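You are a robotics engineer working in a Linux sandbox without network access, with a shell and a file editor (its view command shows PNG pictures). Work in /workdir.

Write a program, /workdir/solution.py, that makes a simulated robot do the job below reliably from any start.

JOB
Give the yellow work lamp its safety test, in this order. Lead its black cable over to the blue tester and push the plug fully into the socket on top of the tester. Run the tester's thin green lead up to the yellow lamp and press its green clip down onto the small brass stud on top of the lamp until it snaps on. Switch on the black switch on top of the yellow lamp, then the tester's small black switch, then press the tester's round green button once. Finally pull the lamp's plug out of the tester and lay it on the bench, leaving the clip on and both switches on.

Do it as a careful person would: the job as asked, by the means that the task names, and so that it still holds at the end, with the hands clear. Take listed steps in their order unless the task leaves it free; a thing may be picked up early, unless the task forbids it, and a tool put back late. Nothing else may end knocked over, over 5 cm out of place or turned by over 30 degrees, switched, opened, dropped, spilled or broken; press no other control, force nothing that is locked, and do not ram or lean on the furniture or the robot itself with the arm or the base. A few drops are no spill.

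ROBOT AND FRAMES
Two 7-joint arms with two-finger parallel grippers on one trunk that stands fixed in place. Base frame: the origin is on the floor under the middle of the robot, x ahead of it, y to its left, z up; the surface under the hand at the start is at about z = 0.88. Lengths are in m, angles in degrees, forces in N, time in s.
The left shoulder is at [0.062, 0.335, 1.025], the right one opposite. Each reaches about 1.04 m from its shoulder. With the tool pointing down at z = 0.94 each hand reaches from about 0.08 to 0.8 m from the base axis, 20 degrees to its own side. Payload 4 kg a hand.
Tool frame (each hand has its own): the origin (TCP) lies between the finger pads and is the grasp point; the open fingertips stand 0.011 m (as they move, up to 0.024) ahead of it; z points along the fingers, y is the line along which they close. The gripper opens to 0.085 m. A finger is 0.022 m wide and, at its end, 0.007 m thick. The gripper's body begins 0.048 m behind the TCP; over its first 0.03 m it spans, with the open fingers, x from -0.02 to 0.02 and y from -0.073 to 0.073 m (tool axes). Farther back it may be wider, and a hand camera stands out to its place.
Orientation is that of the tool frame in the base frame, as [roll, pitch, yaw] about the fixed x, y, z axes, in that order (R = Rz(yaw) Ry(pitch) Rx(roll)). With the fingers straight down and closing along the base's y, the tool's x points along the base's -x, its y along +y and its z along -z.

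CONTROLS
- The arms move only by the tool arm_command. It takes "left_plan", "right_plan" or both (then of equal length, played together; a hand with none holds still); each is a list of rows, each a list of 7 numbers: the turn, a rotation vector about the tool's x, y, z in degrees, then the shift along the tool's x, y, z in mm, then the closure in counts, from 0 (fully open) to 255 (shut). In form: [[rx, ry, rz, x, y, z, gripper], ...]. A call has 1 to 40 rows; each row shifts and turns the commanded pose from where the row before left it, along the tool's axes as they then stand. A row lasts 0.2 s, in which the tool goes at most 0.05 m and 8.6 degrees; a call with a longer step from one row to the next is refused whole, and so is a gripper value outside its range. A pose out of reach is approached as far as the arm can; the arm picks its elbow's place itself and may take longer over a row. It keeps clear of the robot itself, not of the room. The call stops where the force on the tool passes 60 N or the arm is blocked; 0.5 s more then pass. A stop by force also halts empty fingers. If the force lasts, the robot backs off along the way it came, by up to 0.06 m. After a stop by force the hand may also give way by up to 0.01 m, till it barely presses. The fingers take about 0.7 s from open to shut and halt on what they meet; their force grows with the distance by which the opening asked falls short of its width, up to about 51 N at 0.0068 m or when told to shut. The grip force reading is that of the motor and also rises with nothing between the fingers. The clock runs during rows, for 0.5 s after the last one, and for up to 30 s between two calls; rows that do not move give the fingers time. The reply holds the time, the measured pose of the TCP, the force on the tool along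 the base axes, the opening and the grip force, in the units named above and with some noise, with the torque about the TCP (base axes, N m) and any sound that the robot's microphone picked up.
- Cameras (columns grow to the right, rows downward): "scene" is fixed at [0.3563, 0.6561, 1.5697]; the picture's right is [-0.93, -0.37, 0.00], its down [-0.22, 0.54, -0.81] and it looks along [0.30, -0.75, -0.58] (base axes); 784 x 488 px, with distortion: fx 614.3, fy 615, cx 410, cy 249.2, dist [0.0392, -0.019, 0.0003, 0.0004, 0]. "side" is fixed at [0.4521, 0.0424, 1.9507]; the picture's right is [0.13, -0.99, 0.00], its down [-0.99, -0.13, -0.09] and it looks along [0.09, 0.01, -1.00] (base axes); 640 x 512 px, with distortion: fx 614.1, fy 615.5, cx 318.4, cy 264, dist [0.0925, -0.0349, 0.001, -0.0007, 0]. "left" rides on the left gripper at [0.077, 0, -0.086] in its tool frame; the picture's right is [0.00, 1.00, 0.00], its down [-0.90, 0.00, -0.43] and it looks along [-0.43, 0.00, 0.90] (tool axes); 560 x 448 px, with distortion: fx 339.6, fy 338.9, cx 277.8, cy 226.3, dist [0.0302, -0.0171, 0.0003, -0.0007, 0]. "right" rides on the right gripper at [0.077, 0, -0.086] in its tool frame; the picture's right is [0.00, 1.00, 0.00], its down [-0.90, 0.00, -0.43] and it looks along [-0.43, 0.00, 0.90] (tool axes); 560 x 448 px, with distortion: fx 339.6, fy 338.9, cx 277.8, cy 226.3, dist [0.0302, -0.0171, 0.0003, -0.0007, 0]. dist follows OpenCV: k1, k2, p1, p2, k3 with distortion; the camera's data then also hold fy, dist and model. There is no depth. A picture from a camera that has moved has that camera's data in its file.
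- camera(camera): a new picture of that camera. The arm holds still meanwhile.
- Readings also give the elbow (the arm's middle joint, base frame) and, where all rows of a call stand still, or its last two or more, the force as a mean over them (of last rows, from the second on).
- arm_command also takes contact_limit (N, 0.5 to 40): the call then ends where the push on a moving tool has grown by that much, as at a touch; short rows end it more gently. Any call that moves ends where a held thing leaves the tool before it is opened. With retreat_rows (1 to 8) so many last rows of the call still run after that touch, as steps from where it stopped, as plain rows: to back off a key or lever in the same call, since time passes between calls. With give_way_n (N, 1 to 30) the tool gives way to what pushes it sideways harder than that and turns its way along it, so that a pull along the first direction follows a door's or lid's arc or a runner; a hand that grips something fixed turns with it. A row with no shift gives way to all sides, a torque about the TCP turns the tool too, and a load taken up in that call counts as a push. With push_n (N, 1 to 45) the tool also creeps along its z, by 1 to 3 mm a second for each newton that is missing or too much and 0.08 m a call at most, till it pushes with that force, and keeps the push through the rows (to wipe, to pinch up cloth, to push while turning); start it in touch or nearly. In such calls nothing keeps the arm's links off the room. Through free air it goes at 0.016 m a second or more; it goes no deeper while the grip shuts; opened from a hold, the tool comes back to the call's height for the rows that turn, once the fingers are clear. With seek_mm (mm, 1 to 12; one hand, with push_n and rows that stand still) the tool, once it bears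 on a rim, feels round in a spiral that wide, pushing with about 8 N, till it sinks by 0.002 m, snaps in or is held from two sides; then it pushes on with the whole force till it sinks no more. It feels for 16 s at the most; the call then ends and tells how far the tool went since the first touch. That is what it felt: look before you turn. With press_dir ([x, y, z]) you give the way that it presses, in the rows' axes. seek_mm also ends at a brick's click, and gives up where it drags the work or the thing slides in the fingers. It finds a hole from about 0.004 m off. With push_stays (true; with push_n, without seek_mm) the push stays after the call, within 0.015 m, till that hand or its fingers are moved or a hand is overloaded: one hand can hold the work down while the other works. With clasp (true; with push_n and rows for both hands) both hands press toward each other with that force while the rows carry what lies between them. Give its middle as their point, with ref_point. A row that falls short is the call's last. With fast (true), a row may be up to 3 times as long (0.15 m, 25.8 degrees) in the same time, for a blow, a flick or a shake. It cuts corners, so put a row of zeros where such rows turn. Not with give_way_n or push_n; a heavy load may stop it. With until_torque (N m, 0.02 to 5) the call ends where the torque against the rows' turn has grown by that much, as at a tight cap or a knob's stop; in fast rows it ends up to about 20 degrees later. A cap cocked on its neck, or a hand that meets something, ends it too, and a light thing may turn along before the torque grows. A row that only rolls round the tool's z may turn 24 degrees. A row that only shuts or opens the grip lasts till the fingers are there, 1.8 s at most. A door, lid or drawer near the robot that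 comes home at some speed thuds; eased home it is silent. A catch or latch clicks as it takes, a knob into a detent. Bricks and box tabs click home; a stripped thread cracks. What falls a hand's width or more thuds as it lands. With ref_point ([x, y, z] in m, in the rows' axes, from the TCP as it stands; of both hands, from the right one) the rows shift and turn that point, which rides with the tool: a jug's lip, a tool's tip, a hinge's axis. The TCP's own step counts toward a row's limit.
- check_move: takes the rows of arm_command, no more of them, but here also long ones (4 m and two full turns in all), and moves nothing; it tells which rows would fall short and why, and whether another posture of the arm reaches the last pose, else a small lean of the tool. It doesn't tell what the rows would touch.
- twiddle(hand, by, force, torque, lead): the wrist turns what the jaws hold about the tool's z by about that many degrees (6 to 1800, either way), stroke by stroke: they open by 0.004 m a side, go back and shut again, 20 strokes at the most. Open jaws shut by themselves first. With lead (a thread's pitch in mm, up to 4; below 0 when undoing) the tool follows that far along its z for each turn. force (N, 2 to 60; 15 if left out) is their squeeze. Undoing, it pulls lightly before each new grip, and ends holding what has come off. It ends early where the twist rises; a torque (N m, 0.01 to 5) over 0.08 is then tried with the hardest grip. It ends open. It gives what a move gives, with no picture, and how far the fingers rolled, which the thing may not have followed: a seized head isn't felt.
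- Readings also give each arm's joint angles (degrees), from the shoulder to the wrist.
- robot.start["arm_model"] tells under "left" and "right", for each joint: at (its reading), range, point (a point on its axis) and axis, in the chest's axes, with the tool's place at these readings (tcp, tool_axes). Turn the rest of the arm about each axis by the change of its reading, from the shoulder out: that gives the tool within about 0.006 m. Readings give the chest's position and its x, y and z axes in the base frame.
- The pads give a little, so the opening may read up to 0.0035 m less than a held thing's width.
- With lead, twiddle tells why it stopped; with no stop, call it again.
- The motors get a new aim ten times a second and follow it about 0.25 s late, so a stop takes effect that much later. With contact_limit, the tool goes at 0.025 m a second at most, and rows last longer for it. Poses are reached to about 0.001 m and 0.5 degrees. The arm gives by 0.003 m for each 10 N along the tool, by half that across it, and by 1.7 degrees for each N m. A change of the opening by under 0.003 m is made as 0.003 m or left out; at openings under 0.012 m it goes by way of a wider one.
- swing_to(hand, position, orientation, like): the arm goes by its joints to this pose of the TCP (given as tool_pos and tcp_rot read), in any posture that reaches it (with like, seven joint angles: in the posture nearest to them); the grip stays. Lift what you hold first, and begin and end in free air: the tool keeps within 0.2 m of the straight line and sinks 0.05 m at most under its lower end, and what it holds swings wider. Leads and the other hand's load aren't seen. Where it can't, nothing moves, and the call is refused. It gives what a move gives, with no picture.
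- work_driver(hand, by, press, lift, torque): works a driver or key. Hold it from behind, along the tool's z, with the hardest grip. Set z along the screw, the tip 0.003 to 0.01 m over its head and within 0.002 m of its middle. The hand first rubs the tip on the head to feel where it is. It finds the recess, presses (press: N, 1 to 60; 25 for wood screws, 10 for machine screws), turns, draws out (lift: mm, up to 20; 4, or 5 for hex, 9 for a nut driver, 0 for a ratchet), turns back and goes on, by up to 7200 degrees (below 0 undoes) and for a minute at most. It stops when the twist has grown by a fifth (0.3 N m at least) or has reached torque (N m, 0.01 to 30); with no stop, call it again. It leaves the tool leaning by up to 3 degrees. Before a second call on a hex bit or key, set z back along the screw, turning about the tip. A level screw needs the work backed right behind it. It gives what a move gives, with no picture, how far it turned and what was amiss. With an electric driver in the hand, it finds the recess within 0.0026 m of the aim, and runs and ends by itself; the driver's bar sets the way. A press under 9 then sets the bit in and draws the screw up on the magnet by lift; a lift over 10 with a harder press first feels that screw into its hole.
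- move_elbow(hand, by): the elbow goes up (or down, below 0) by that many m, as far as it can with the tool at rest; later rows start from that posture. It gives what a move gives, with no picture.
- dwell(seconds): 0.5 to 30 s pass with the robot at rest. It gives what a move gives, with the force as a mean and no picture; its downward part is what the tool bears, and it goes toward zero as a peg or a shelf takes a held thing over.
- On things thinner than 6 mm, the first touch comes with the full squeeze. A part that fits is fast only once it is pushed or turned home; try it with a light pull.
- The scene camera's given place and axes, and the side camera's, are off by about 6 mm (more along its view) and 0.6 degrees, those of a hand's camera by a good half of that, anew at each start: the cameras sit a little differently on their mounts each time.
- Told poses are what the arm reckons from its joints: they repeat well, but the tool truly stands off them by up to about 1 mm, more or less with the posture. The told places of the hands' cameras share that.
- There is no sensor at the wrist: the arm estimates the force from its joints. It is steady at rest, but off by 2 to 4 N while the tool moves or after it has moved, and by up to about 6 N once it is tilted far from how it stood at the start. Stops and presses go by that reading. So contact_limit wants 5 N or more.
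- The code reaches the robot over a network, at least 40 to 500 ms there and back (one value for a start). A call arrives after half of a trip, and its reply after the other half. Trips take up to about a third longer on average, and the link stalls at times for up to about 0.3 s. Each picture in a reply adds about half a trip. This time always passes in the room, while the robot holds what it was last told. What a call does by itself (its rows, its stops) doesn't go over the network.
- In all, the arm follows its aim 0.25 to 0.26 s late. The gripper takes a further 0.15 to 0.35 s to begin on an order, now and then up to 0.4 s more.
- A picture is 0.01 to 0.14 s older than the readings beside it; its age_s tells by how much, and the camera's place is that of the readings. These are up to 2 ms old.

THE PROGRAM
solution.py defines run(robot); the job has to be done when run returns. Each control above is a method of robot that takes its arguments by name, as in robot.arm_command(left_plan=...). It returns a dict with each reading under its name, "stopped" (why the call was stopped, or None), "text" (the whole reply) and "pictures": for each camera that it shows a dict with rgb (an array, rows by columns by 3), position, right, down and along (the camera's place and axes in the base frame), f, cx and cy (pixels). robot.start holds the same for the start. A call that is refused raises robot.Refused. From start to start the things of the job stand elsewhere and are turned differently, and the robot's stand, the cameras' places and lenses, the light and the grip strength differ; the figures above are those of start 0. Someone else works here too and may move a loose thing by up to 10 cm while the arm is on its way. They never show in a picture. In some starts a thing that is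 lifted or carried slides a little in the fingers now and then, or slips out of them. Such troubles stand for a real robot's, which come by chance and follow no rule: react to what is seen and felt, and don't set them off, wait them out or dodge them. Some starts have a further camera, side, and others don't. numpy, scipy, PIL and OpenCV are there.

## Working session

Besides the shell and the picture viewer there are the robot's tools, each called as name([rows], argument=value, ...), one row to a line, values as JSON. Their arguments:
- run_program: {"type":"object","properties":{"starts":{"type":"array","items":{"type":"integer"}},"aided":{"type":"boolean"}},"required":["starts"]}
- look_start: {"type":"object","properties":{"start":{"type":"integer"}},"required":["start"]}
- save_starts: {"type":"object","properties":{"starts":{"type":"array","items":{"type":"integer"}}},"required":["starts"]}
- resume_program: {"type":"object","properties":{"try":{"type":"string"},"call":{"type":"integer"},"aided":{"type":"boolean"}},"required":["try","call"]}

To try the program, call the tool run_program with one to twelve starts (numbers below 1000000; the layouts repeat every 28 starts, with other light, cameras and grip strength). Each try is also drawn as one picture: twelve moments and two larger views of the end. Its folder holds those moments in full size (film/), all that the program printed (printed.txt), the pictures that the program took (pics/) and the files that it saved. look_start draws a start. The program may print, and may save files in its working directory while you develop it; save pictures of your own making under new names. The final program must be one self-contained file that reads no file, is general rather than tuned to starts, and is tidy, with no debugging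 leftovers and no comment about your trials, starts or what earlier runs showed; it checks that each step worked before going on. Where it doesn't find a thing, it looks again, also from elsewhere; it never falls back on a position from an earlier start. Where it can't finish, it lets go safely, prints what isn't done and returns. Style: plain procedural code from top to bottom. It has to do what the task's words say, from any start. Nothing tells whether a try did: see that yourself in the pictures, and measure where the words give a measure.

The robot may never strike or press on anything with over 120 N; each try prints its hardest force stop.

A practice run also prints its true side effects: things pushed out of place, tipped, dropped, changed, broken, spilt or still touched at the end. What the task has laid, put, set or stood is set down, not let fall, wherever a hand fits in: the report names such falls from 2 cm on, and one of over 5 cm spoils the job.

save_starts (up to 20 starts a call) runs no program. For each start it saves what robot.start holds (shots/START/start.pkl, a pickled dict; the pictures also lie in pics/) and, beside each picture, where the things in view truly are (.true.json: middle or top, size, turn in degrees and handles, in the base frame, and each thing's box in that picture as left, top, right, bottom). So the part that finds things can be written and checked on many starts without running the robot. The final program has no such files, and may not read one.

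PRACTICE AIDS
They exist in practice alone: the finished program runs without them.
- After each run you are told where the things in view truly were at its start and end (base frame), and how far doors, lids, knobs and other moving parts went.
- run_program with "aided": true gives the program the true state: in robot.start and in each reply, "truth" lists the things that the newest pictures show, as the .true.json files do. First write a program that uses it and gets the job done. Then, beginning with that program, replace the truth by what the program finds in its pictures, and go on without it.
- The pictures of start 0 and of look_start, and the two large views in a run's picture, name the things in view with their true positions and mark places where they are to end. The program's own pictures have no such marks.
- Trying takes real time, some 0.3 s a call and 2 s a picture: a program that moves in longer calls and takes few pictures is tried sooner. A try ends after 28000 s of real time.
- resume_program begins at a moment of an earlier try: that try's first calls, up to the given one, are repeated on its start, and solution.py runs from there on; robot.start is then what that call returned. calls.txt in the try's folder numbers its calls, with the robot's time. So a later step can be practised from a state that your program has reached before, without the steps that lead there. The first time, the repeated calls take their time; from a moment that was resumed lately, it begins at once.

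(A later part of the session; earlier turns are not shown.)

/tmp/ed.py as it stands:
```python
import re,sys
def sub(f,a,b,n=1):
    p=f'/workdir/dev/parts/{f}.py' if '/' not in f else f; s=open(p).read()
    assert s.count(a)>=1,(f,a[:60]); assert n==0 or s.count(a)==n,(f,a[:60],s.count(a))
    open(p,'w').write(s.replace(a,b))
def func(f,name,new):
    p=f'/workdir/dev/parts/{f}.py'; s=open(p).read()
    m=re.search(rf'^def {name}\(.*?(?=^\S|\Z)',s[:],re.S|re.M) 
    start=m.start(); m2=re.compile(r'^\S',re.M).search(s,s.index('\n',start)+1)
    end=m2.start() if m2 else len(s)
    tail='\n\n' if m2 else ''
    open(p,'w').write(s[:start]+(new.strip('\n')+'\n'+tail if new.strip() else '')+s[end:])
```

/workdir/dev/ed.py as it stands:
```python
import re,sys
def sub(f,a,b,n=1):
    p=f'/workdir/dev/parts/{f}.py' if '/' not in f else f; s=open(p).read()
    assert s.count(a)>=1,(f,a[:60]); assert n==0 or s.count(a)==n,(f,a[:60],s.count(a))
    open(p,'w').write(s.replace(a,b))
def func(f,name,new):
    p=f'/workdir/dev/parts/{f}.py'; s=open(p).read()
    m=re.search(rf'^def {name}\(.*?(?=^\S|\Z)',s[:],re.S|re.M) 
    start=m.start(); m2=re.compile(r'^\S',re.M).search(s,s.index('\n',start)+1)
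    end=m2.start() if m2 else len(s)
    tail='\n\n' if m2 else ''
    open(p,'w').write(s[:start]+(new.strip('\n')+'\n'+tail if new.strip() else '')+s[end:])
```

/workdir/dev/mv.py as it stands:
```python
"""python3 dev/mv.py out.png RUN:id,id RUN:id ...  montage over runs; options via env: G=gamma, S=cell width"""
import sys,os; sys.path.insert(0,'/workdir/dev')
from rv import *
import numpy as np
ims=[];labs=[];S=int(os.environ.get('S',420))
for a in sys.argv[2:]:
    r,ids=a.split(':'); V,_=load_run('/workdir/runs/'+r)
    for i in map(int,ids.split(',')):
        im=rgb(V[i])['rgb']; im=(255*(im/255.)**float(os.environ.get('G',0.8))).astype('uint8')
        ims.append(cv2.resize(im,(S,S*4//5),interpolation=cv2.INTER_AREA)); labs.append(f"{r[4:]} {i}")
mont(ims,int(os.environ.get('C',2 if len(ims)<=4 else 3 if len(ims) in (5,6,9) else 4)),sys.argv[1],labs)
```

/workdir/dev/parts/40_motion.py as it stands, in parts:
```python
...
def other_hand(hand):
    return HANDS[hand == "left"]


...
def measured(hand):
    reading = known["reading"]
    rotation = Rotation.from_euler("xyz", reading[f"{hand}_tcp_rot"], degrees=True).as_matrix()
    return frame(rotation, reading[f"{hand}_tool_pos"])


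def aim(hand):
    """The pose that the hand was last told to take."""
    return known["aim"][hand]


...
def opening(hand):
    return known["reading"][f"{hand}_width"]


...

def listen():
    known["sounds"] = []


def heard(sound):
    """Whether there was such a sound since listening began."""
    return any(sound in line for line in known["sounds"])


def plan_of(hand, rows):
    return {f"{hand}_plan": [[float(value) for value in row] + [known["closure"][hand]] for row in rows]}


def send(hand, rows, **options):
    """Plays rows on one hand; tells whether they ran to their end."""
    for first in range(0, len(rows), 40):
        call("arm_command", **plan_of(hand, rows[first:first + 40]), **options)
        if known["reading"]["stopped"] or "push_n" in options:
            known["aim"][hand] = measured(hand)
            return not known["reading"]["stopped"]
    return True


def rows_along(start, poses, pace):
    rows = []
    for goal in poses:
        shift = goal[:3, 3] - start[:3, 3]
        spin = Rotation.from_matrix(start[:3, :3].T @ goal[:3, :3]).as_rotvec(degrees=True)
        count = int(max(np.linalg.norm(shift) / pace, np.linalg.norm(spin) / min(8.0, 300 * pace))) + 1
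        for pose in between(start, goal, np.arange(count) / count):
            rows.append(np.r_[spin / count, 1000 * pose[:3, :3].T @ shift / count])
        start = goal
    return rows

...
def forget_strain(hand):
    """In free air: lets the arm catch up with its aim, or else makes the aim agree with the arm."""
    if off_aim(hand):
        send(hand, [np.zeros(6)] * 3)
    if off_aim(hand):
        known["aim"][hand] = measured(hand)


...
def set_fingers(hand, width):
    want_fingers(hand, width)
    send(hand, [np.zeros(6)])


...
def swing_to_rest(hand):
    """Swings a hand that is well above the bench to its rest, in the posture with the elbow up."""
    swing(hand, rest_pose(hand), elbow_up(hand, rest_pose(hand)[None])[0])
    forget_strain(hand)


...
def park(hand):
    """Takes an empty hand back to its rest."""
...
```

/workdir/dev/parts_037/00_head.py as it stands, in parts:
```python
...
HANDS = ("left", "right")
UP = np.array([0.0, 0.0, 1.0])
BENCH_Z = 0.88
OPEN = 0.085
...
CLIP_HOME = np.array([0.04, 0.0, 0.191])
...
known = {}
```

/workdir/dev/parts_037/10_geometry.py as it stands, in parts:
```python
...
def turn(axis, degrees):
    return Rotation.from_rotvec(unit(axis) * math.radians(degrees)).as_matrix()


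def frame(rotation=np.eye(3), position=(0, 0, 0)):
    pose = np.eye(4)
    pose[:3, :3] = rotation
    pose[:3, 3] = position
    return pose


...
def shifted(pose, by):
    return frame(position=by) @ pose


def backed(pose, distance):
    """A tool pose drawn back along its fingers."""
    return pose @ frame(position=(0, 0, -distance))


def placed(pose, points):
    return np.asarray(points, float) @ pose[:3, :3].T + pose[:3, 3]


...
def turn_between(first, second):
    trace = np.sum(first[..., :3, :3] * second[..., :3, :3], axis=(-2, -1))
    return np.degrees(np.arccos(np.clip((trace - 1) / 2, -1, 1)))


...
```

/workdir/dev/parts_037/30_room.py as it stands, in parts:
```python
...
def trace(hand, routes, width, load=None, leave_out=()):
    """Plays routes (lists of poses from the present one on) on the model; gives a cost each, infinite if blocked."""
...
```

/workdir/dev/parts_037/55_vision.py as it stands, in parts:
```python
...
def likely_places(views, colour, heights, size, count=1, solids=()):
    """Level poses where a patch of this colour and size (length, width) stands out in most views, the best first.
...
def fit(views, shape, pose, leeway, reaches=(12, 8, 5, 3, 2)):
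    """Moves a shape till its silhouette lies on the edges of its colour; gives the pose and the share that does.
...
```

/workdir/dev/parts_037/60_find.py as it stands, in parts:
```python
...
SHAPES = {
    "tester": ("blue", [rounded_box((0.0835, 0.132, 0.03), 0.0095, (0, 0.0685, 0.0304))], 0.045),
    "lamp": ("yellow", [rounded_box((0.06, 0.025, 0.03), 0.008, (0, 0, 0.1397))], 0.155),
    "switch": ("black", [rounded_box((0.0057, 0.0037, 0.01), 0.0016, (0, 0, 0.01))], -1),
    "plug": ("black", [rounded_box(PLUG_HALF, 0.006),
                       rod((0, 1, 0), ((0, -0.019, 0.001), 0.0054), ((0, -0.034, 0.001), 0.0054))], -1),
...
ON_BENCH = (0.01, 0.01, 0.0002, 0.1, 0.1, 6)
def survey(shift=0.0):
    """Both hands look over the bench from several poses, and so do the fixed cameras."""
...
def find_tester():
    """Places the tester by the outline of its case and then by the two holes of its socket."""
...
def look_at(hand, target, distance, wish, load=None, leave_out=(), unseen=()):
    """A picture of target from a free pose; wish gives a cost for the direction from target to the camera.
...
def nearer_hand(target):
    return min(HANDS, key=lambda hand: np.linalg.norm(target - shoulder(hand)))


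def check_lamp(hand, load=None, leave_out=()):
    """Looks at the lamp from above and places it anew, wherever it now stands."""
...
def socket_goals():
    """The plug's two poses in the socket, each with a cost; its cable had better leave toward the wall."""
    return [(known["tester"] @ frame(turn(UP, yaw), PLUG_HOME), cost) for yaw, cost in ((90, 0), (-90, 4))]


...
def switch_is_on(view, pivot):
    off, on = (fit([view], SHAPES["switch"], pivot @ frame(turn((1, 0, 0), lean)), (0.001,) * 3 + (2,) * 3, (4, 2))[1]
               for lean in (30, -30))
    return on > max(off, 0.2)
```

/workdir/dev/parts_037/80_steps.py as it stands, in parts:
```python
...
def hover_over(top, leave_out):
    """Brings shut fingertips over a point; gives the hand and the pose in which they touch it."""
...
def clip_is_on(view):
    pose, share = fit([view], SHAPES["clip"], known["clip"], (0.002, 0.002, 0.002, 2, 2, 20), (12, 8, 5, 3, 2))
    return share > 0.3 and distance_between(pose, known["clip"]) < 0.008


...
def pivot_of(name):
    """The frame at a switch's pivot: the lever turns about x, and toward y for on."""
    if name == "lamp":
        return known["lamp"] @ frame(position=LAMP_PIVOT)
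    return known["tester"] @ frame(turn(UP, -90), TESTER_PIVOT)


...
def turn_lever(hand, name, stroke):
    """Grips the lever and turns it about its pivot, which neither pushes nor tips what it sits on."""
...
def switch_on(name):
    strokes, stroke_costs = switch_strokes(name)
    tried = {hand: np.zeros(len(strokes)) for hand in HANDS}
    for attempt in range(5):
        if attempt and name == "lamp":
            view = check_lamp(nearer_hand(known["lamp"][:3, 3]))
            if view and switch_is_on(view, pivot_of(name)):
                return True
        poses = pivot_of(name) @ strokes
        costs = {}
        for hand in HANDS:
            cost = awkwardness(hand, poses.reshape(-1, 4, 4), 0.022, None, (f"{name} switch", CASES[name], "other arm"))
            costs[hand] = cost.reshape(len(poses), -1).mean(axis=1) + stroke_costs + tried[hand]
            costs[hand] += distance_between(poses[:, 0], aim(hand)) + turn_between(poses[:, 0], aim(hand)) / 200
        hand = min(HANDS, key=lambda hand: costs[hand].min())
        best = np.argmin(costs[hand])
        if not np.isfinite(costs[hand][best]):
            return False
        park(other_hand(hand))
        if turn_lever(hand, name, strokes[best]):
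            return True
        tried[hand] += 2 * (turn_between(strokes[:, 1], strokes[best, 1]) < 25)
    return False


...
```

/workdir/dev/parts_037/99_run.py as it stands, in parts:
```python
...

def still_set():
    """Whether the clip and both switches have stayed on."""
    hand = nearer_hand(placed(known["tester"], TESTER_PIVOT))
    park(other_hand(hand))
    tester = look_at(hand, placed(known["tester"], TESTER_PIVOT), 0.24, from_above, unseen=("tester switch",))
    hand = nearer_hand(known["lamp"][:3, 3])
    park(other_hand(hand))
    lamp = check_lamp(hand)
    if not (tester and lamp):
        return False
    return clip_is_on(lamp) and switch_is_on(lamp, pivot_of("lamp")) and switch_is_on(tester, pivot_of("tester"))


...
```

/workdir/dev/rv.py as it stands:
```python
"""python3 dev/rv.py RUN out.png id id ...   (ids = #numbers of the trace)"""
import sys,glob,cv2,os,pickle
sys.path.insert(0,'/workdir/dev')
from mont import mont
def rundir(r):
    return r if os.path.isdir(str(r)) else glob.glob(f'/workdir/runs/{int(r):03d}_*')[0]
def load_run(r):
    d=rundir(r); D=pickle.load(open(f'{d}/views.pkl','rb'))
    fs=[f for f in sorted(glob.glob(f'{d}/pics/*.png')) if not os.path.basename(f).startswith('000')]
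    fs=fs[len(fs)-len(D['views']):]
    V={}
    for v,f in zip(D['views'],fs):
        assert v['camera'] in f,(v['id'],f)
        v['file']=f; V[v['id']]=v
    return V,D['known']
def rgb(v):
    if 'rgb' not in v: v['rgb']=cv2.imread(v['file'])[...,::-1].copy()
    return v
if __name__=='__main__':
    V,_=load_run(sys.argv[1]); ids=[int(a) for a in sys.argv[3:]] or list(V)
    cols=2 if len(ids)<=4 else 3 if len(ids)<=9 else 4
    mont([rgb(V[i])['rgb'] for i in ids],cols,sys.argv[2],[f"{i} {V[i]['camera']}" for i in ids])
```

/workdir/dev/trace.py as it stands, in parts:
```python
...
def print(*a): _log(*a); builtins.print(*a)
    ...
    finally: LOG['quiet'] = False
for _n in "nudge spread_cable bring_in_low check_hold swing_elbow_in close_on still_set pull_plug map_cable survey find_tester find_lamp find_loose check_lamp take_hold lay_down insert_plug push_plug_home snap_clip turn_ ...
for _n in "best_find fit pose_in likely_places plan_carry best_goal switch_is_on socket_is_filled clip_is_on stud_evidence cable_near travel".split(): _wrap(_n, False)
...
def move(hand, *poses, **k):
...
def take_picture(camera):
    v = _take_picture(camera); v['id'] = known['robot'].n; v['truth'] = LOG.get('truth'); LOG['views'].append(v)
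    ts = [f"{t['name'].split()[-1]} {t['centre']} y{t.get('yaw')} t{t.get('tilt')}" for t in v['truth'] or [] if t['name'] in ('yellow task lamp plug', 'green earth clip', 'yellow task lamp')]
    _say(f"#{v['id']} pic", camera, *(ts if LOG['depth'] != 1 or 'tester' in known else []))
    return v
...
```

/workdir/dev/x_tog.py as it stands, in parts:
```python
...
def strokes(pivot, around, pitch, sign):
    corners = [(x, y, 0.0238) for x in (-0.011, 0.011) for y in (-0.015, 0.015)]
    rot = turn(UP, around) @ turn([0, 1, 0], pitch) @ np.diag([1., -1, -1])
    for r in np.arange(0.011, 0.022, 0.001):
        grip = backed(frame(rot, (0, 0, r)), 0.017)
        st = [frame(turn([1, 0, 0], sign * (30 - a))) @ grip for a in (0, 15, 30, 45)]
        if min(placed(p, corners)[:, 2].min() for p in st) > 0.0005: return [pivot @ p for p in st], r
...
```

View /tmp/a.png

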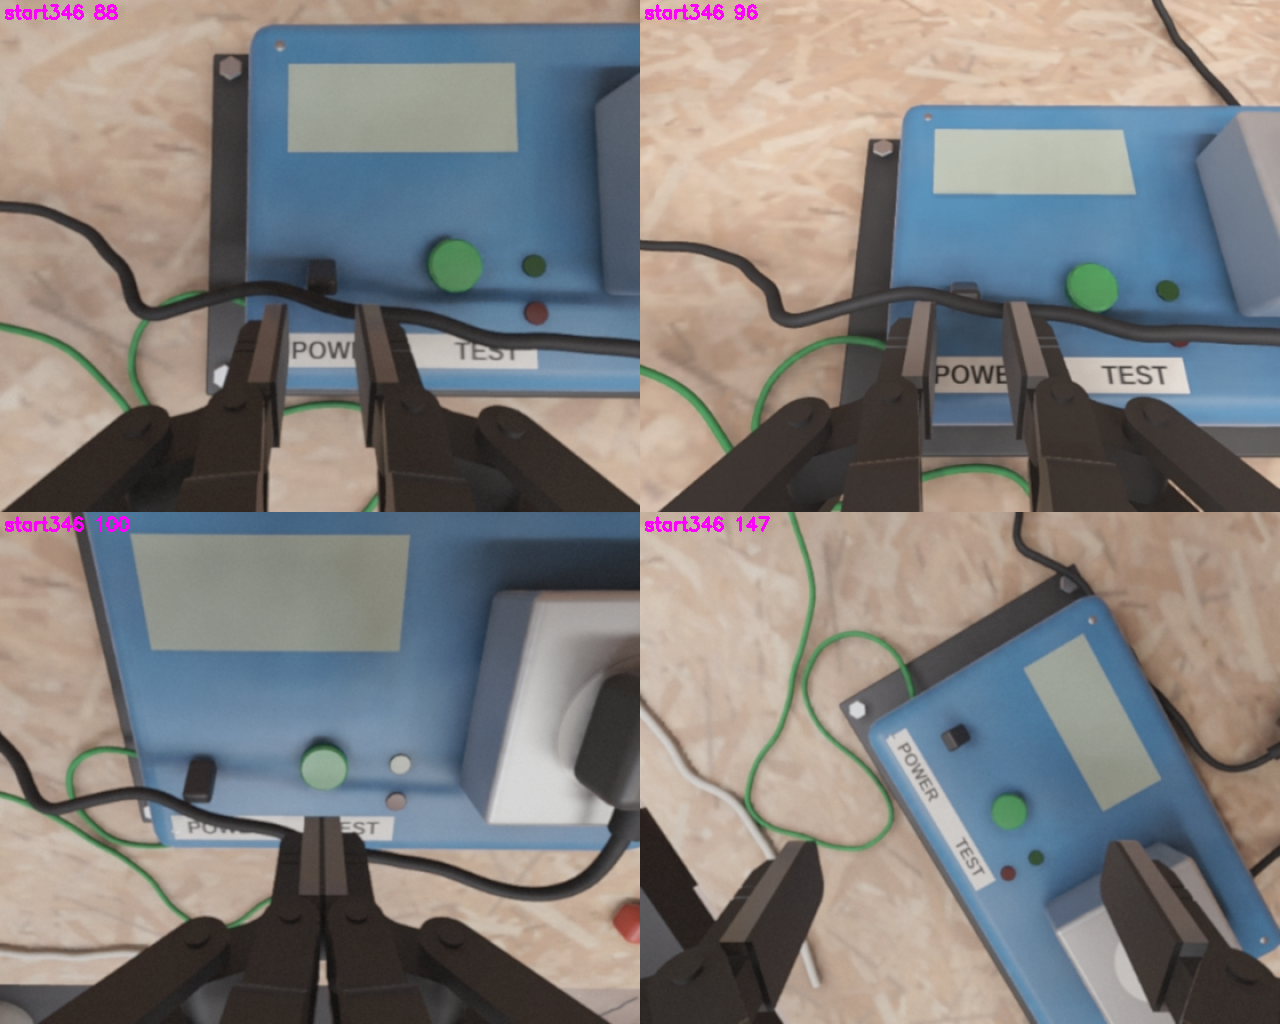

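```bash
cd /workdir && cat > dev/swstat.py <<'E'
import re,sys,glob
for run in sorted(sum((glob.glob(a) for a in sys.argv[1:]),[])):
    try: L=open(run+'/trace.txt').read().splitlines()
    except OSError: continue
    out=[];inn=False;sh=[]
    for l in L:
        m=re.search(r'(turn|push)_lever (left|right) ?(\w*)',l)
        if m: out.append(f'| {m[1][0]}{m[3][:1]}{m[2][0]}'); inn=True; sh=[]
        if inn and 'stopped in' in l: out.append('STOP')
        if inn and 'click' in l: out.append('click')
        m=re.search(r'fit \(v\d+\).*\(4,2\) -> .*,([\d.]+)\)',l)
        if m: sh.append(float(m[1]))
        if 'switch_is_on' in l and len(sh)>=2: out.append(f'({sh[-2]:.2f}/{sh[-1]:.2f})')
        if re.search(r'(turn|push)_lever ->',l): inn=False
        m=re.search(r'display ([-\d.]+)',l)
        if m: out.append('d'+m[1])
    if out: print(run[5:].replace('start',''),' '.join(out))
E
python3 dev/swstat.py 'runs/035*' 'runs/036*' 'runs/038*' 'runs/039*'; S=480 C=3 python3 dev/mv.py /tmp/a.png 039_start354:$(grep -B1 " display " runs/039_start354/trace.txt | grep -o "#[0-9]* pic" | tr -d '#pic ' | head -3 | paste -sd,)
```

```text
035_115 | tll click (0.36/0.96) | ttr click (0.29/0.74) d1.0 d0.17 d0.47 (0.00/0.83) (0.00/0.90)
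035_117 | tll click (0.00/0.80) | ttr click (0.23/0.81) d1.0 d0.16 d0.48 (0.00/0.83) (0.00/0.65)
035_118 | tll click (0.00/0.81) | ttr click (0.00/0.58) d1.0 d0.43 d0.56 (0.00/0.80) (0.00/0.89)
035_119 | tll click (0.00/0.96) | ttr click (0.27/0.71) d1.0 d0.14 d0.46 (0.00/0.85) (0.00/0.79)
035_120 | tll click (0.00/0.40) | ttr click (0.18/0.63) d1.0 d0.46 d0.68 (0.00/0.71) (0.00/0.88)
035_121 | tll click (0.00/0.81) | ttr click (0.00/0.62) d1.0 d0.52 d0.69 (0.00/0.78) (0.00/0.92)
035_122 | tll click (0.00/0.96) | ttr click (0.13/0.74) d1.0 d0.15 d0.48 (0.00/0.82) (0.00/0.90)
035_123 | tll click (0.00/0.49) | ttr click (0.12/0.70) d1.0 d0.15 d0.47 (0.00/0.80) (0.00/0.94)
035_127 | tll click (0.00/0.98) | ttr click (0.16/0.77) d1.0 d0.41 d0.59 (0.00/0.97) (0.00/0.97)
035_128 | tlr click (0.48/0.72) | ttr click (0.12/0.74) d1.0 d0.15 d0.47 (0.00/0.95) (0.00/0.90)
035_132 | tll click (0.00/0.95) | ttr click (0.25/0.75) d1.0 d0.2 d0.44 (0.00/0.99) (0.00/0.91)
036_143 | tll click (0.00/0.57) | ttr click (0.28/0.80) d1.0 d0.14 d0.46 (0.00/0.83) (0.00/0.92)
036_144 | tll click (0.00/0.89) | ttl click (0.31/0.77) d1.0 d0.49 d0.69 (0.00/0.97) (0.00/0.90)
036_150 | tll click (0.00/0.95) | ttr STOP (0.49/0.00) | ttl STOP (0.46/0.00) | ttl STOP (0.43/0.00) | ttr click (0.00/0.73) d1.0 d0.15 d0.5 (0.00/0.81) (0.00/0.92)
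036_151 | tll click (0.00/0.48) | ttr click (0.11/0.74) d1.0 d0.14 d0.47 (0.00/0.85) (0.00/0.88)
036_152 | tll click (0.27/0.86) | ttr click (0.00/0.00) d1.0 d0.13 d0.45 (0.00/0.99) (0.00/0.00)
036_155 | tll click (0.00/0.96) | ttr click (0.20/0.74) d1.0 d0.27 d0.55 (0.00/0.89) (0.00/0.95)
036_160 | tll click (0.16/0.93) | ttr click (0.25/0.70) d1.0 d0.22 d0.52 (0.00/0.99) (0.00/0.91)
036_162 | tll click (0.00/0.51) | ttr click (0.11/0.68) d1.0 d0.46 d0.65 (0.00/0.85) (0.00/0.93)
036_164 | tll click (0.00/0.48) | ttr click (0.10/0.64) d1.0 d0.15 d0.48 (0.00/0.85) (0.00/0.85)
036_166 | tll click (0.00/0.99) | ttr click (0.33/0.73) d1.0 d0.37 d0.63 (0.00/0.82) (0.00/0.88)
036_167 | tll click (0.00/0.99) | ttr click (0.10/0.76) d1.0 d0.15 d0.47 (0.00/0.81) (0.00/0.78)
038_336 | tll click (0.00/0.97) | ttr click (0.09/0.69) d1.0 d0.47 d0.7 (0.00/0.85) (0.00/0.93)
038_337 | tll click (0.15/0.42) | ttr click (0.00/0.65) d1.0 d0.49 d0.6 (0.00/0.81) (0.00/0.90)
038_338 | tll click (0.00/0.92) | ttr click (0.34/0.80) d1.0 d0.17 d0.49 (0.00/0.82) (0.00/0.89)
038_341 | tll click (0.00/0.98) | ttr click (0.28/0.80) d1.0 d0.17 d0.49 (0.00/0.79) (0.00/0.62)
038_342 | tll click (0.00/0.85) | ttr click (0.00/0.61) d1.0 d0.43 d0.55 (0.00/0.83) (0.00/0.95)
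038_343 | tll click (0.00/0.98) | ttr click (0.24/0.78) d1.0 d0.13 d0.46 (0.00/0.79) (0.00/0.92)
038_344 | tll click (0.00/0.54) | ttr click (0.00/0.65) d1.0 d0.5 d0.71 (0.00/0.82) (0.00/0.88)
038_345 | tll click (0.00/0.78) | ttr click (0.07/0.66) d1.0 d0.52 d0.68 (0.00/0.68) (0.00/0.94)
038_349 | tll click (0.00/0.61) | ttr click (0.32/0.75) d1.0 d0.15 d0.47 (0.00/0.80) (0.00/0.91)
038_350 | tll click (0.49/0.78) | ttr click (0.11/0.67) d1.0 d0.14 d0.46 (0.00/0.96) (0.00/0.91)
038_352 | tlr click (0.33/0.81) | ttr click (0.14/0.67) d1.0 d0.13 d0.46 (0.00/0.90) (0.00/0.84)
038_353 | tll click (0.00/0.98) | ttr click (0.28/0.74) d1.0 d0.17 d0.47 (0.00/0.78) (0.00/0.92)
039_339 | tll click (0.00/0.91) | ttr click (0.29/0.76) d1.0 d0.16 d0.47 (0.00/0.80) (0.00/0.88)
039_346 | tll click (0.00/0.83) | ttr STOP (0.53/0.00) | ttl STOP click (0.30/0.00) d1.0 d0.99 d0.99 d0.99 d0.99 d0.99 d0.99 d0.99 (0.00/0.82) (0.91/0.00)
039_348 | tll click (0.28/0.82) | ttr click (0.19/0.78) d1.0 d0.15 d0.47 (0.00/0.98) (0.00/0.78)
039_354 | tll click (0.00/0.88) | ttr click (0.00/0.64) d1.0 d0.39 d0.61 (0.00/0.86) (0.00/0.93)
039_355 | tll click (0.00/0.92) | ttr click (0.18/0.44) d1.0 d0.19 d0.5 (0.00/0.96) (0.00/0.89)
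039_357 | tll click (0.00/0.91) | ttr click (0.29/0.81) d1.0 d0.58 d0.71 (0.00/0.75) (0.00/0.93)
039_359 | tll click (0.00/0.90) | ttr click (0.16/0.76) d1.0 d0.14 d0.46 (0.00/0.82) (0.00/0.87)
039_360 | tll click (0.00/0.45) | ttr click (0.12/0.72) d1.0 d0.17 d0.48 (0.00/0.85) (0.00/0.93)
039_361 | tll click (0.00/0.94) | ttr click (0.09/0.64) d1.0 d0.15 d0.46 (0.00/0.83) (0.23/0.60)
039_362 | tll click (0.00/0.98) | ttr click (0.28/0.59) d1.0 d0.37 d0.64 (0.00/0.81) (0.00/0.96)
039_363 | tll click (0.00/0.83) | ttr click (0.14/0.66) d1.0 d0.12 d0.45 (0.00/0.79) (0.00/0.89)
039_383 | tll click (0.00/0.93) | ttr click (0.28/0.78) d1.0 d0.15 d0.47 (0.00/0.96) (0.00/0.90)
```

View /tmp/a.png

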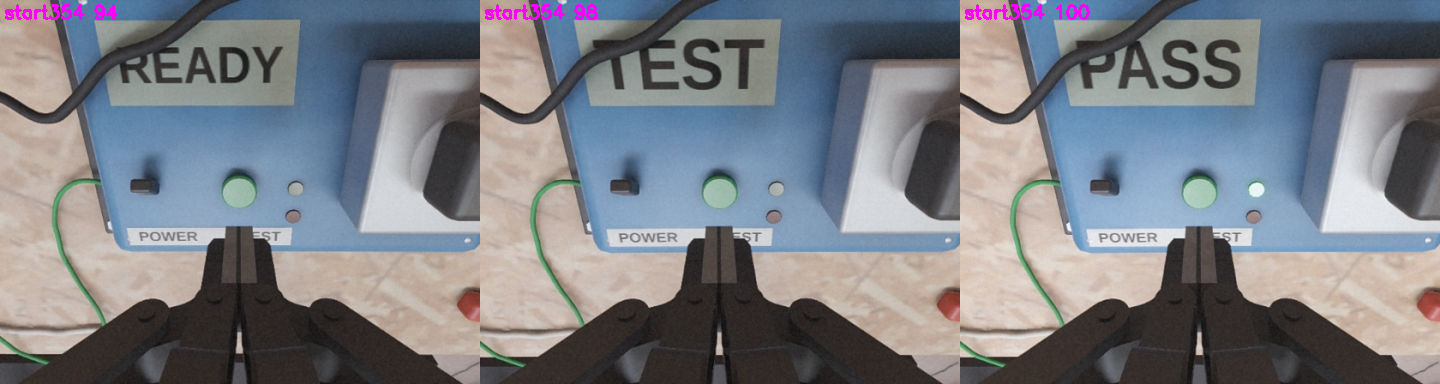

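```bash
cd /workdir && python3 - <<'E'
import sys; sys.path.insert(0,'dev')
from ed import *
func('60_find','switch_is_on','''def switch_is_on(view, pivot, presumed=False):
    """Whether a lever shows on its on side; where it shows on neither, the answer is as presumed."""
    off, on = (fit([view], SHAPES["switch"], pivot @ frame(turn((1, 0, 0), lean)), (0.001,) * 3 + (2,) * 3, (4, 2))[1]
               for lean in (30, -30))
    return on > off if max(on, off) > 0.2 else presumed
''')
sub('80_steps','''    listen()
    if move(hand, poses[1], pace=0.005, contact_limit=8):
        set_fingers(hand, 0)
        if 0.005 < opening(hand) < 0.02:
            move(hand, *poses[2:5], pace=0.015)
        set_fingers(hand, 0.022)
    forget_strain(hand)
    move(hand, backed(aim(hand), 0.02), pace=0.015)
    return switch_is_on(take_picture(hand), pivot_of(name)) or heard("click")
''','''    listen()
    turned = False
    if move(hand, poses[1], pace=0.005, contact_limit=8):
        set_fingers(hand, 0)
        turned = 0.005 < opening(hand) < 0.02 and move(hand, *poses[2:5], pace=0.015)
        set_fingers(hand, 0.022)
    forget_strain(hand)
    move(hand, backed(aim(hand), 0.02), pace=0.015)
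    return switch_is_on(take_picture(hand), pivot_of(name), turned and heard("click"))


def push_lever(limit):
    """Pushes the lever of the bolted-down tester over with shut fingertips, along with any cable in front of it."""
    pivot = pivot_of("tester")
    hand, low = hover_over(placed(pivot, (0, -0.042, 0.011)), ("tester", "tester switch"))
    if hand is None:
        return False
    move(hand, low, pace=0.005, contact_limit=10)
    listen()
    move(hand, shifted(aim(hand), 0.032 * pivot[:3, 1]), pace=0.004, contact_limit=limit)
    clicked = heard("click")
    move(hand, shifted(aim(hand), -0.015 * pivot[:3, 1]), shifted(low, 0.05 * UP), pace=0.015)
    return switch_is_on(take_picture(hand), pivot, clicked)


def look_at_switch(name):
    """A picture of a switch from above, or None."""
    hand = nearer_hand(pivot_of(name)[:3, 3])
    park(other_hand(hand))
    if name == "lamp":
        return check_lamp(hand)
    return look_at(hand, pivot_of(name)[:3, 3], 0.24, from_above, unseen=("tester switch",))
''')
sub('80_steps','''        if attempt and name == "lamp":
            view = check_lamp(nearer_hand(known["lamp"][:3, 3]))
            if view and switch_is_on(view, pivot_of(name)):
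                return True
        poses = pivot_of(name) @ strokes
''','''        poses = pivot_of(name) @ strokes
''')
sub('80_steps','''        if turn_lever(hand, name, strokes[best]):
            return True
        tried[hand] += 2 * (turn_between(strokes[:, 1], strokes[best, 1]) < 25)
''','''        if turn_lever(hand, name, strokes[best]) or name == "tester" and push_lever(20 + 5 * attempt):
            return True
        view = look_at_switch(name)
        if view and switch_is_on(view, pivot_of(name)):
            return True
        alike = turn_between(strokes[:, 1], strokes[best, 1]) < 25
        tried = {each: costs + alike * (2 if each == hand else 1) for each, costs in tried.items()}
''')
func('80_steps','still_set','''def still_set():
    """Sees that the clip and both switches have stayed on; a switch that has not is put on again."""
    for name in ("tester", "lamp"):
        view = look_at_switch(name)
        if not (view and (switch_is_on(view, pivot_of(name), True) or switch_on(name))):
            return False
    return clip_is_on(view)
''')
E
cat dev/trace.py | head -60; cat runs/039_start346/calls.txt | sed -n 76,84p | cut -c1-150; awk '/push_plug_home left/{f=1} f' runs/039_start355/trace.txt | cut -c1-250 | head -16
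```

```text
# ---- development tracing
import warnings; warnings.simplefilter("ignore")
import pickle, time as _time, builtins, traceback
_LINES = []
def _log(*a): _LINES.append(" ".join(map(str, a)))
def print(*a): _log(*a); builtins.print(*a)
LOG = {"views": [], "depth": 0}
def _short(x):
    if isinstance(x, np.ndarray) and x.shape == (4, 4):
        return f"[{np.round(x[:3, 3] * 1000, 1).tolist()} {np.round(Rotation.from_matrix(x[:3, :3]).as_euler('xyz', degrees=True), 1).tolist()}]"
    if isinstance(x, np.ndarray): return str(np.round(x, 3).tolist()) if x.size < 7 else f"arr{x.shape}"
    if isinstance(x, dict): return f"v{x.get('id')}" if 'rgb' in x else 'dict'
    if isinstance(x, (list, tuple)): return "(" + ",".join(_short(y) for y in x[:3]) + (f"..{len(x)})" if len(x) > 3 else ")")
    if isinstance(x, float): return f"{x:.3f}"
    return 'fn' if callable(x) else str(x)
def _say(*a): _log(f"{known['reading']['time_s']:6.1f}", "  " * LOG["depth"], *a)
def _wrap(name, enter=True):
    f = globals()[name]
    def g(*a, **k):
        if enter: _say(name, *[_short(x) for x in a]); LOG["depth"] += 1
        t = _time.process_time()
        try: r = f(*a, **k)
        finally:
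            if enter: LOG["depth"] -= 1
        if not (name == 'fit' and LOG.get('quiet')):
            _say(name, *([] if enter else [_short(x) for x in a if not (isinstance(x, tuple) and len(x) in (3, 6))][:3]), "->", _short(r), *([f"cpu {_time.process_time() - t:.1f}"] if _time.process_time() - t > 0.5 else []))
        return r
    globals()[name] = g
_pose_in = pose_in
def pose_in(*a):
    LOG['quiet'] = True
    try: return _pose_in(*a)
    finally: LOG['quiet'] = False
for _n in "nudge spread_cable bring_in_low check_hold swing_elbow_in close_on still_set pull_plug map_cable survey find_tester find_lamp find_loose check_lamp take_hold lay_down insert_plug push_plug_home snap_clip turn_lever lead_round_lamp switch_on run_test press_on_plug put_away unplug".split(): _wrap(_n)
for _n in "best_find fit pose_in likely_places plan_carry best_goal switch_is_on socket_is_filled clip_is_on stud_evidence cable_near travel".split(): _wrap(_n, False)
_mw = measure_winding
def measure_winding(views):
    _mw(views); _say('WINDING', round(known['winding']))
_move = move
def move(hand, *poses, **k):
    q = joints(hand)[None]; a = arm_chain(hand, q)[0][0]
    if len(poses) == 3 and 'contact_limit' not in k:
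        for p in poses:
            for g in between(a, p, np.arange(1, 16) / 15): q = step_joints(hand, q, g[None], 3)
            a = p
    r = _move(hand, *poses, **k)
    if len(poses) == 3 and 'contact_limit' not in k:
        e = np.linalg.norm(arm_chain(hand, q)[1][0, 3] - arm_chain(hand, joints(hand)[None])[1][0, 3])
        if e > 0.03: _say('ELBOW OFF', round(e, 3), 'predicted', np.round(q[0]).astype(int).tolist())
    return r
_display = display
def display(hand):
    d = _display(hand); _say('display', round(float(d @ LOG.get('d', d)), 2)); LOG['d'] = d; return d
class _Spy:
    def __init__(self, robot): self.r = robot; self.Refused = robot.Refused; self.start = robot.start; self.n = 0
    def __getattr__(self, name):
        def call(**k):
            self.n += 1
76 186.5 s arm_command
77 189.8 s arm_command
78 191.1 s arm_command
79 192.5 s arm_command
80 192.7 s camera
81 201.5 s arm_command
82 205.3 s arm_command
83 206.5 s move_elbow
84 207.8 s arm_command
 277.4    push_plug_home left
 279.7      #115 arm_c L 14 {'contact_limit': 8} [546.9, -168.4, 1022.3] [-179.9, -61.9, -89.9] q [14, 43, -20, 83, -66, 45, 110] F [1.6, 3.9, 4.5] w 0.04 ['stopped in row 9 (left hand): the force on the tool changed ']
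 284.6      #116 arm_c L 7 {'push_n': 15, 'seek_mm': 6} [549.1, -170.0, 1008.7] [-178.4, -64.4, -91.4] q [11, 45, -23, 84, -69, 44, 116] F [1.1, 2.3, 4.2] w 0.04 ['the left tool went since the first touch: [0.0016, -0.0013, ', 'stopped in row 7 (left
 286.5      #117 arm_c L 7 {'push_n': 25} [548.8, -170.0, 1008.5] [-177.3, -64.8, -92.5] q [11, 46, -23, 84, -70, 44, 118] F [-1.4, 6.3, 24.2] w 0.04 
 288.5      #118 arm_c L 7 {'push_n': 45} [548.8, -170.0, 1007.1] [-176.4, -66.3, -93.5] q [10, 46, -24, 85, -71, 44, 121] F [-3.8, 11.2, 43.9] w 0.04 
 290.5      #119 arm_c L 7  [548.8, -170.4, 1005.4] [-176.3, -66.6, -93.7] q [10, 47, -25, 85, -72, 43, 122] F [-4.0, 10.4, 47.6] w 0.04 
 292.1      #120 arm_c L 5 {'push_n': 2} [549.2, -171.7, 1002.3] [-178.4, -64.9, -91.5] q [11, 46, -24, 84, -70, 43, 118] F [0.4, -0.5, 2.4] w 0.04 ['heard: snap']
 293.2      #121 arm_c L 1  [549.3, -170.7, 1003.6] [-178.2, -64.4, -91.6] q [11, 46, -23, 84, -69, 43, 117] F [-0.1, 0.2, 5.3] w 0.0557 
 295.0      #122 arm_c L 6  [549.7, -130.5, 1037.8] [-178.2, -64.3, -91.6] q [7, 41, -22, 86, -66, 48, 114] F [1.3, 1.4, 3.1] w 0.0557 
 295.0    push_plug_home -> True
 295.0  insert_plug -> True cpu 4.5
 295.0  #123 pic left
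 295.0  #124 pic right
 295.0  WINDING 57
 295.0  socket_is_filled (v123,v124) -> True
Done: plug the lamp into the testerTraceback (most recent call last):
  File "<stdin>", line 69, in <module>
  File "/workdir/dev/ed.py", line 9, in func
    start=m.start(); m2=re.compile(r'^\S',re.M).search(s,s.index('\n',start)+1)
          ^^^^^^^
AttributeError: 'NoneType' object has no attribute 'start'
```

```bash
cd /workdir && grep -n "def still_set" dev/parts/* && python3 - <<'E'
import sys; sys.path.insert(0,'dev')
from ed import *
func('99_run','still_set','''def still_set():
    """Sees that the clip and both switches have stayed on; a switch that has not is put on again."""
    for name in ("tester", "lamp"):
        view = look_at_switch(name)
        if not (view and (switch_is_on(view, pivot_of(name), True) or switch_on(name))):
            return False
    return clip_is_on(view)
''')
sub('80_steps','''        tried = {each: costs + alike * (2 if each == hand else 1) for each, costs in tried.items()}
''','''        tried[hand] += 2 * alike
        tried[other_hand(hand)] += alike
''')
E
sed -i 's/snap_clip turn_lever/snap_clip push_lever look_at_switch turn_lever/' dev/trace.py
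cat > dev/x_sw.py <<'E'


# ---- experiment: the tester's switch onward, from a resumed moment (aided)
_run_all = run
def get_ready():
    for hand in HANDS:
        known["closure"][hand] = int(round(255 * (1 - opening(hand) / OPEN)))
    for hand in HANDS:
        if measured(hand)[2, 3] < 1.2:
            move(hand, shifted(backed(measured(hand), 0.03), 0.08 * UP))
        swing_to_rest(hand)
    survey()
    known["clip is on"] = True
    known["clip"] = frame(position=placed(known["lamp"], CLIP_HOME))
    return find_tester()
E
diff dev/parts/80_steps.py dev/parts_037/80_steps.py | head -5; sed -n '/^def switch_on/,/^def display/p' dev/parts/80_steps.py; sed -n 60,200p dev/trace.py; cat dev/x_plug.py; cat dev/build.sh
```

```text
dev/parts/99_run.py:17:def still_set():
232d231
<     turned = False
235c234,235
<         turned = 0.005 < opening(hand) < 0.02 and move(hand, *poses[2:5], pace=0.015)
---
def switch_on(name):
    strokes, stroke_costs = switch_strokes(name)
    tried = {hand: np.zeros(len(strokes)) for hand in HANDS}
    for attempt in range(5):
        poses = pivot_of(name) @ strokes
        costs = {}
        for hand in HANDS:
            cost = awkwardness(hand, poses.reshape(-1, 4, 4), 0.022, None, (f"{name} switch", CASES[name], "other arm"))
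            costs[hand] = cost.reshape(len(poses), -1).mean(axis=1) + stroke_costs + tried[hand]
            costs[hand] += distance_between(poses[:, 0], aim(hand)) + turn_between(poses[:, 0], aim(hand)) / 200
        hand = min(HANDS, key=lambda hand: costs[hand].min())
        best = np.argmin(costs[hand])
        if not np.isfinite(costs[hand][best]):
            return False
        park(other_hand(hand))
        if turn_lever(hand, name, strokes[best]) or name == "tester" and push_lever(20 + 5 * attempt):
            return True
        view = look_at_switch(name)
        if view and switch_is_on(view, pivot_of(name)):
            return True
        alike = turn_between(strokes[:, 1], strokes[best, 1]) < 25
        tried[hand] += 2 * alike
        tried[other_hand(hand)] += alike
    return False


def display(hand):
            self.n += 1
            r = getattr(self.r, name)(**k)
            if name == 'camera':
                LOG['truth'] = r.get('truth', []); return r
            hs = [h for h in HANDS if h + '_plan' in k or k.get('hand') == h] or ['left']; h = hs[0]
            extra = [l[:60] for l in r['text'].split('\n') if l and not l.startswith(('left_', 'right_', 'left joints', 'right joints', 'chest', 'time_s', 'stops so'))]
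            _log(f"{r['time_s']:6.1f}", "  " * LOG["depth"], f"#{self.n}", name[:5], ''.join(x[0].upper() for x in hs), len(k.get(h + '_plan', [])), {a: b for a, b in k.items() if a in ('push_n', 'seek_mm', 'contact_limit')} or '',
                  np.round(np.array(r[h + '_tool_pos']) * 1000, 1).tolist(), r[h + '_tcp_rot'], 'q', np.round(r[h + '_joint angles']).astype(int).tolist(), 'F', r[h + '_wrist_force'], 'w', r[h + '_width'], extra or '')
            return r
        return call
_take_picture = take_picture
def take_picture(camera):
    v = _take_picture(camera); v['id'] = known['robot'].n; v['truth'] = LOG.get('truth'); LOG['views'].append(v)
    ts = [f"{t['name'].split()[-1]} {t['centre']} y{t.get('yaw')} t{t.get('tilt')}" for t in v['truth'] or [] if t['name'] in ('yellow task lamp plug', 'green earth clip', 'yellow task lamp')]
    _say(f"#{v['id']} pic", camera, *(ts if LOG['depth'] != 1 or 'tester' in known else []))
    return v
_run = run
def run(robot):
    try: _run(_Spy(robot))
    finally:
        open('trace.txt', 'w').write("\n".join(_LINES) + "\n")
        keep = lambda v: {k: x for k, x in v.items() if k not in ('black', 'yellow', 'green', 'blue', 'red', 'rgb')}
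        pickle.dump({'views': [keep(v) for v in LOG['views']], 'known': {k: x for k, x in known.items() if k not in ('robot', 'survey', 'reading')}}, open('views.pkl', 'wb'))


# ---- experiment: plug step only; a forced nudge first except on the coiled layout
_take_hold0 = take_hold
def take_hold(name, goals):
    if not known.get("nudged") and abs(known["plug"][1, 3] - 0.241) > 0.01:
        known["nudged"] = True
        nudge(name)
        return None
    return _take_hold0(name, goals)
def clip_on():
    take_picture("scene")
    return False
#!/bin/bash
cd /workdir
cat dev/parts/*.py "$@" > solution.py
python3 -m py_compile solution.py && wc -l solution.py
```

```bash
cd /workdir && cat > dev/x_sw.py <<'E'


# ---- experiment: the tester's switch onward, from a resumed moment
def get_ready():
    for hand in HANDS:
        known["closure"][hand] = int(np.clip(round(255 * (1 - opening(hand) / OPEN)), 0, 255))
    for hand in HANDS:
        if measured(hand)[2, 3] < 1.2:
            move(hand, shifted(backed(measured(hand), 0.03), 0.08 * UP))
        swing_to_rest(hand)
    survey()
    ok = find_tester()
    known["clip"] = frame(position=placed(known["lamp"], CLIP_HOME))
    known["clip is on"] = True
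    known["plug"] = socket_goals()[0][0]
    return ok
def plug_in(): return True
def clip_on(): return True
_switch_on = switch_on
def switch_on(name):
    if name == "lamp": return True
    if FORCE_PUSH: return push_lever(20)
    return _switch_on(name)
def unplug(): return False
FORCE_PUSH = False
E
dev/build.sh dev/trace.py dev/x_sw.py; for r in 036_start150 039_start354 039_start355 038_start352; do grep -B3 "switch_on tester" runs/$r/trace.txt | head -0; grep -B12 "switch_on tester" runs/$r/trace.txt | grep -o "#[0-9]*" | tail -1; done
```

```text
2232 solution.py
#83
#83
#168
#89
```

resume_program(try="039_start346", call=80)

```text
start 346: the program ran to its end; ended at 220 s after 18 calls; force stops 0; side effects: none; picture: runs/040_start346/film.png
truly, at the start (base frame, m): yellow task lamp plug middle [0.792, -0.186, 0.9], turned -58.0 degrees; test outlet on top of the appliance tester middle [0.6, -0.245, 0.958], turned 90.0 degrees; yellow task lamp middle [0.555, 0.208, 0.967], turned 13.0 degrees; yellow task lamp switch middle [0.556, 0.203, 1.06], turned to -0.0 degrees (shut 0.0, open 60.0); appliance tester power switch middle [0.565, -0.085, 0.95], turned to -0.0 degrees (shut 0.0, open 60.0); appliance tester test button middle [0.57, -0.14, 0.944], slid to -0.0 (shut 0.0, open 0.004); white flex offcut middle [0.382, -0.025, 0.883]; earth test lead middle [0.459, -0.084, 0.883]; green earth clip middle [0.52, 0.07, 0.897], turned -90.0 degrees; red task lamp switch middle [0.645, 0.38, 1.06], turned to -0.0 degrees (shut 0.0, open 60.0); voltage pen switch middle [0.417, -0.383, 0.908], turned to -0.0 degrees (shut 0.0, open 60.0)
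truly, at the end (base frame, m): yellow task lamp plug middle [0.6, -0.245, 0.979], turned -90.0 degrees; test outlet on top of the appliance tester middle [0.6, -0.245, 0.958], turned 90.0 degrees; yellow task lamp middle [0.552, 0.209, 0.967], turned 14.0 degrees; yellow task lamp switch middle [0.551, 0.214, 1.06], turned to 60.0 degrees (shut 0.0, open 60.0); appliance tester power switch middle [0.565, -0.085, 0.95], turned to -0.0 degrees (shut 0.0, open 60.0); appliance tester test button middle [0.57, -0.14, 0.944], slid to -0.0 (shut 0.0, open 0.004); green earth clip middle [0.591, 0.219, 1.071], turned -3.0 degrees; red task lamp switch middle [0.645, 0.38, 1.06], turned to -0.0 degrees (shut 0.0, open 60.0); heat gun dial middle [0.505, -0.65, 1.095], turned to 0.0 degrees (shut 0.0, open 120.0); voltage pen switch middle [0.417, -0.383, 0.908], turned to -0.0 degrees (shut 0.0, open 60.0); red task lamp middle [0.65, 0.38, 0.967], turned -90.0 degrees; voltage pen middle [0.407, -0.435, 0.891], turned 170.0 degrees; ceiling rose middle [0.76, 0.36, 1.467], turned -89.0 degrees; ceiling rose middle [0.76, 0.26, 1.467], turned -89.0 degrees; ceiling rose middle [0.76, 0.16, 1.467], turned -88.0 degrees
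truly, parts that move: yellow task lamp switch turns from 0 (shut) to 60 (open) degrees: -0 at the start, -0 to 60 on the way, 60 at the end; appliance tester power switch turns from 0 (shut) to 60 (open) degrees: -0 at the start, -0 to -0 on the way, -0 at the end; appliance tester test button slides from 0 (shut) to 4 (open) mm: -0 at the start, -0 to -0 on the way, -0 at the end; red task lamp switch turns from 0 (shut) to 60 (open) degrees: -0 at the start, -0 to -0 on the way, -0 at the end; voltage pen switch turns from 0 (shut) to 60 (open) degrees: -0 at the start, -0 to -0 on the way, -0 at the end; heat gun dial turns from 0 (shut) to 120 (open) degrees: 0 at the start, 0 to 0 on the way, 0 at the end; electrician bench second drawer slides from 0 (shut) to 340 (open) mm: 0 at the start, 0 to 0 on the way, 0 at the end; electrician bench first drawer slides from 0 (shut) to 340 (open) mm: 0 at the start, 0 to 0 on the way, 0 at the end
Giving up: KeyError('tester')
Not done: find the tester and the lamp
Not done: plug the lamp into the tester
Not done: snap the clip onto the stud
Not done: switch the lamp on
Not done: switch the tester on
Not done: press the test button
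Not done: unplug the lamp and lay the plug on the bench
Not done: see that the clip and both switches are still on
```

```bash
cd /workdir && python3 - <<'E'
s=open('dev/x_sw.py').read()
s=s.replace('''    ok = find_tester()
''','''    ok = True
    place = likely_places(known["survey"], "blue", [BENCH_Z + 0.06], (0.26, 0.16))[0]
    pose = place @ frame(turn(UP, -90)) @ frame(position=(0, -0.0685, -0.06))
    pose = fit([v for v in known["survey"] if v["camera"] in HANDS], SHAPES["tester"], pose, ON_BENCH)[0]
    known["tester"] = frame(position=(round(pose[0, 3] * 20) / 20 - 0.001, round((pose[1, 3] - 0.005) * 20) / 20 + 0.0055, BENCH_Z))
''')
open('dev/x_sw.py','w').write(s)
E
dev/build.sh dev/trace.py dev/x_sw.py; grep "fit (" runs/040_start346/trace.txt | cut -c1-200
```

```text
2236 solution.py
 213.0      fit (v5,v6,v8..8) [[550.0, 210.0, 880.0] [0.0, 0.0, 10.0]] (25,16,12..7) -> ([[551.6, 209.8, 879.8] [0.0, 0.0, 14.1]],0.801)
 213.0    fit (v5,v6,v8..8) [[600.0, -238.5, 880.0] [0.0, 0.0, 0.0]] -> ([[598.3, -245.4, 879.8] [-0.1, 0.0, -0.1]],0.718)
 213.0    fit (v5,v6,v8..8) [[600.0, -101.5, 880.0] [0.0, 0.0, 180.0]] -> ([[598.6, -108.4, 879.9] [-0.0, -0.0, 179.9]],0.718)
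```

resume_program(try="039_start346", call=80)

```text
start 346: the program ran to its end; ended at 258 s after 37 calls; force stops 0; side effects: none; picture: runs/041_start346/film.png
truly, at the start (base frame, m): yellow task lamp plug middle [0.792, -0.186, 0.9], turned -58.0 degrees; test outlet on top of the appliance tester middle [0.6, -0.245, 0.958], turned 90.0 degrees; yellow task lamp middle [0.555, 0.208, 0.967], turned 13.0 degrees; yellow task lamp switch middle [0.556, 0.203, 1.06], turned to -0.0 degrees (shut 0.0, open 60.0); appliance tester power switch middle [0.565, -0.085, 0.95], turned to -0.0 degrees (shut 0.0, open 60.0); appliance tester test button middle [0.57, -0.14, 0.944], slid to -0.0 (shut 0.0, open 0.004); white flex offcut middle [0.382, -0.025, 0.883]; earth test lead middle [0.459, -0.084, 0.883]; green earth clip middle [0.52, 0.07, 0.897], turned -90.0 degrees; red task lamp switch middle [0.645, 0.38, 1.06], turned to -0.0 degrees (shut 0.0, open 60.0); voltage pen switch middle [0.417, -0.383, 0.908], turned to -0.0 degrees (shut 0.0, open 60.0)
truly, at the end (base frame, m): yellow task lamp plug middle [0.6, -0.245, 0.979], turned -90.0 degrees; test outlet on top of the appliance tester middle [0.6, -0.245, 0.958], turned 90.0 degrees; yellow task lamp middle [0.552, 0.209, 0.967], turned 14.0 degrees; yellow task lamp switch middle [0.551, 0.214, 1.06], turned to 60.0 degrees (shut 0.0, open 60.0); appliance tester power switch middle [0.575, -0.085, 0.95], turned to 60.0 degrees (shut 0.0, open 60.0); appliance tester test button middle [0.57, -0.14, 0.944], slid to -0.0 (shut 0.0, open 0.004); green earth clip middle [0.591, 0.219, 1.071], turned -3.0 degrees; red task lamp switch middle [0.645, 0.38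, 1.06], turned to -0.0 degrees (shut 0.0, open 60.0); heat gun dial middle [0.505, -0.65, 1.095], turned to 0.0 degrees (shut 0.0, open 120.0); voltage pen switch middle [0.417, -0.383, 0.908], turned to -0.0 degrees (shut 0.0, open 60.0); red task lamp middle [0.65, 0.38, 0.967], turned -90.0 degrees; voltage pen middle [0.407, -0.435, 0.891], turned 170.0 degrees; ceiling rose middle [0.76, 0.36, 1.467], turned -89.0 degrees; ceiling rose middle [0.76, 0.26, 1.467], turned -89.0 degrees; ceiling rose middle [0.76, 0.16, 1.467], turned -88.0 degrees
truly, parts that move: yellow task lamp switch turns from 0 (shut) to 60 (open) degrees: -0 at the start, -0 to 60 on the way, 60 at the end; appliance tester power switch turns from 0 (shut) to 60 (open) degrees: -0 at the start, -0 to 60 on the way, 60 at the end; appliance tester test button slides from 0 (shut) to 4 (open) mm: -0 at the start, -0 to 3.6 on the way, -0 at the end; red task lamp switch turns from 0 (shut) to 60 (open) degrees: -0 at the start, -0 to -0 on the way, -0 at the end; voltage pen switch turns from 0 (shut) to 60 (open) degrees: -0 at the start, -0 to -0 on the way, -0 at the end; heat gun dial turns from 0 (shut) to 120 (open) degrees: 0 at the start, 0 to 0 on the way, 0 at the end; electrician bench first drawer slides from 0 (shut) to 340 (open) mm: 0 at the start, 0 to 0 on the way, 0 at the end; electrician bench second drawer slides from 0 (shut) to 340 (open) mm: 0 at the start, 0 to 0 on the way, 0 at the end
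Done: find the tester and the lamp
Done: plug the lamp into the tester
Done: snap the clip onto the stud
Done: switch the lamp on
Done: switch the tester on
Done: press the test button
Not done: unplug the lamp and lay the plug on the bench
Not done: see that the clip and both switches are still on
```

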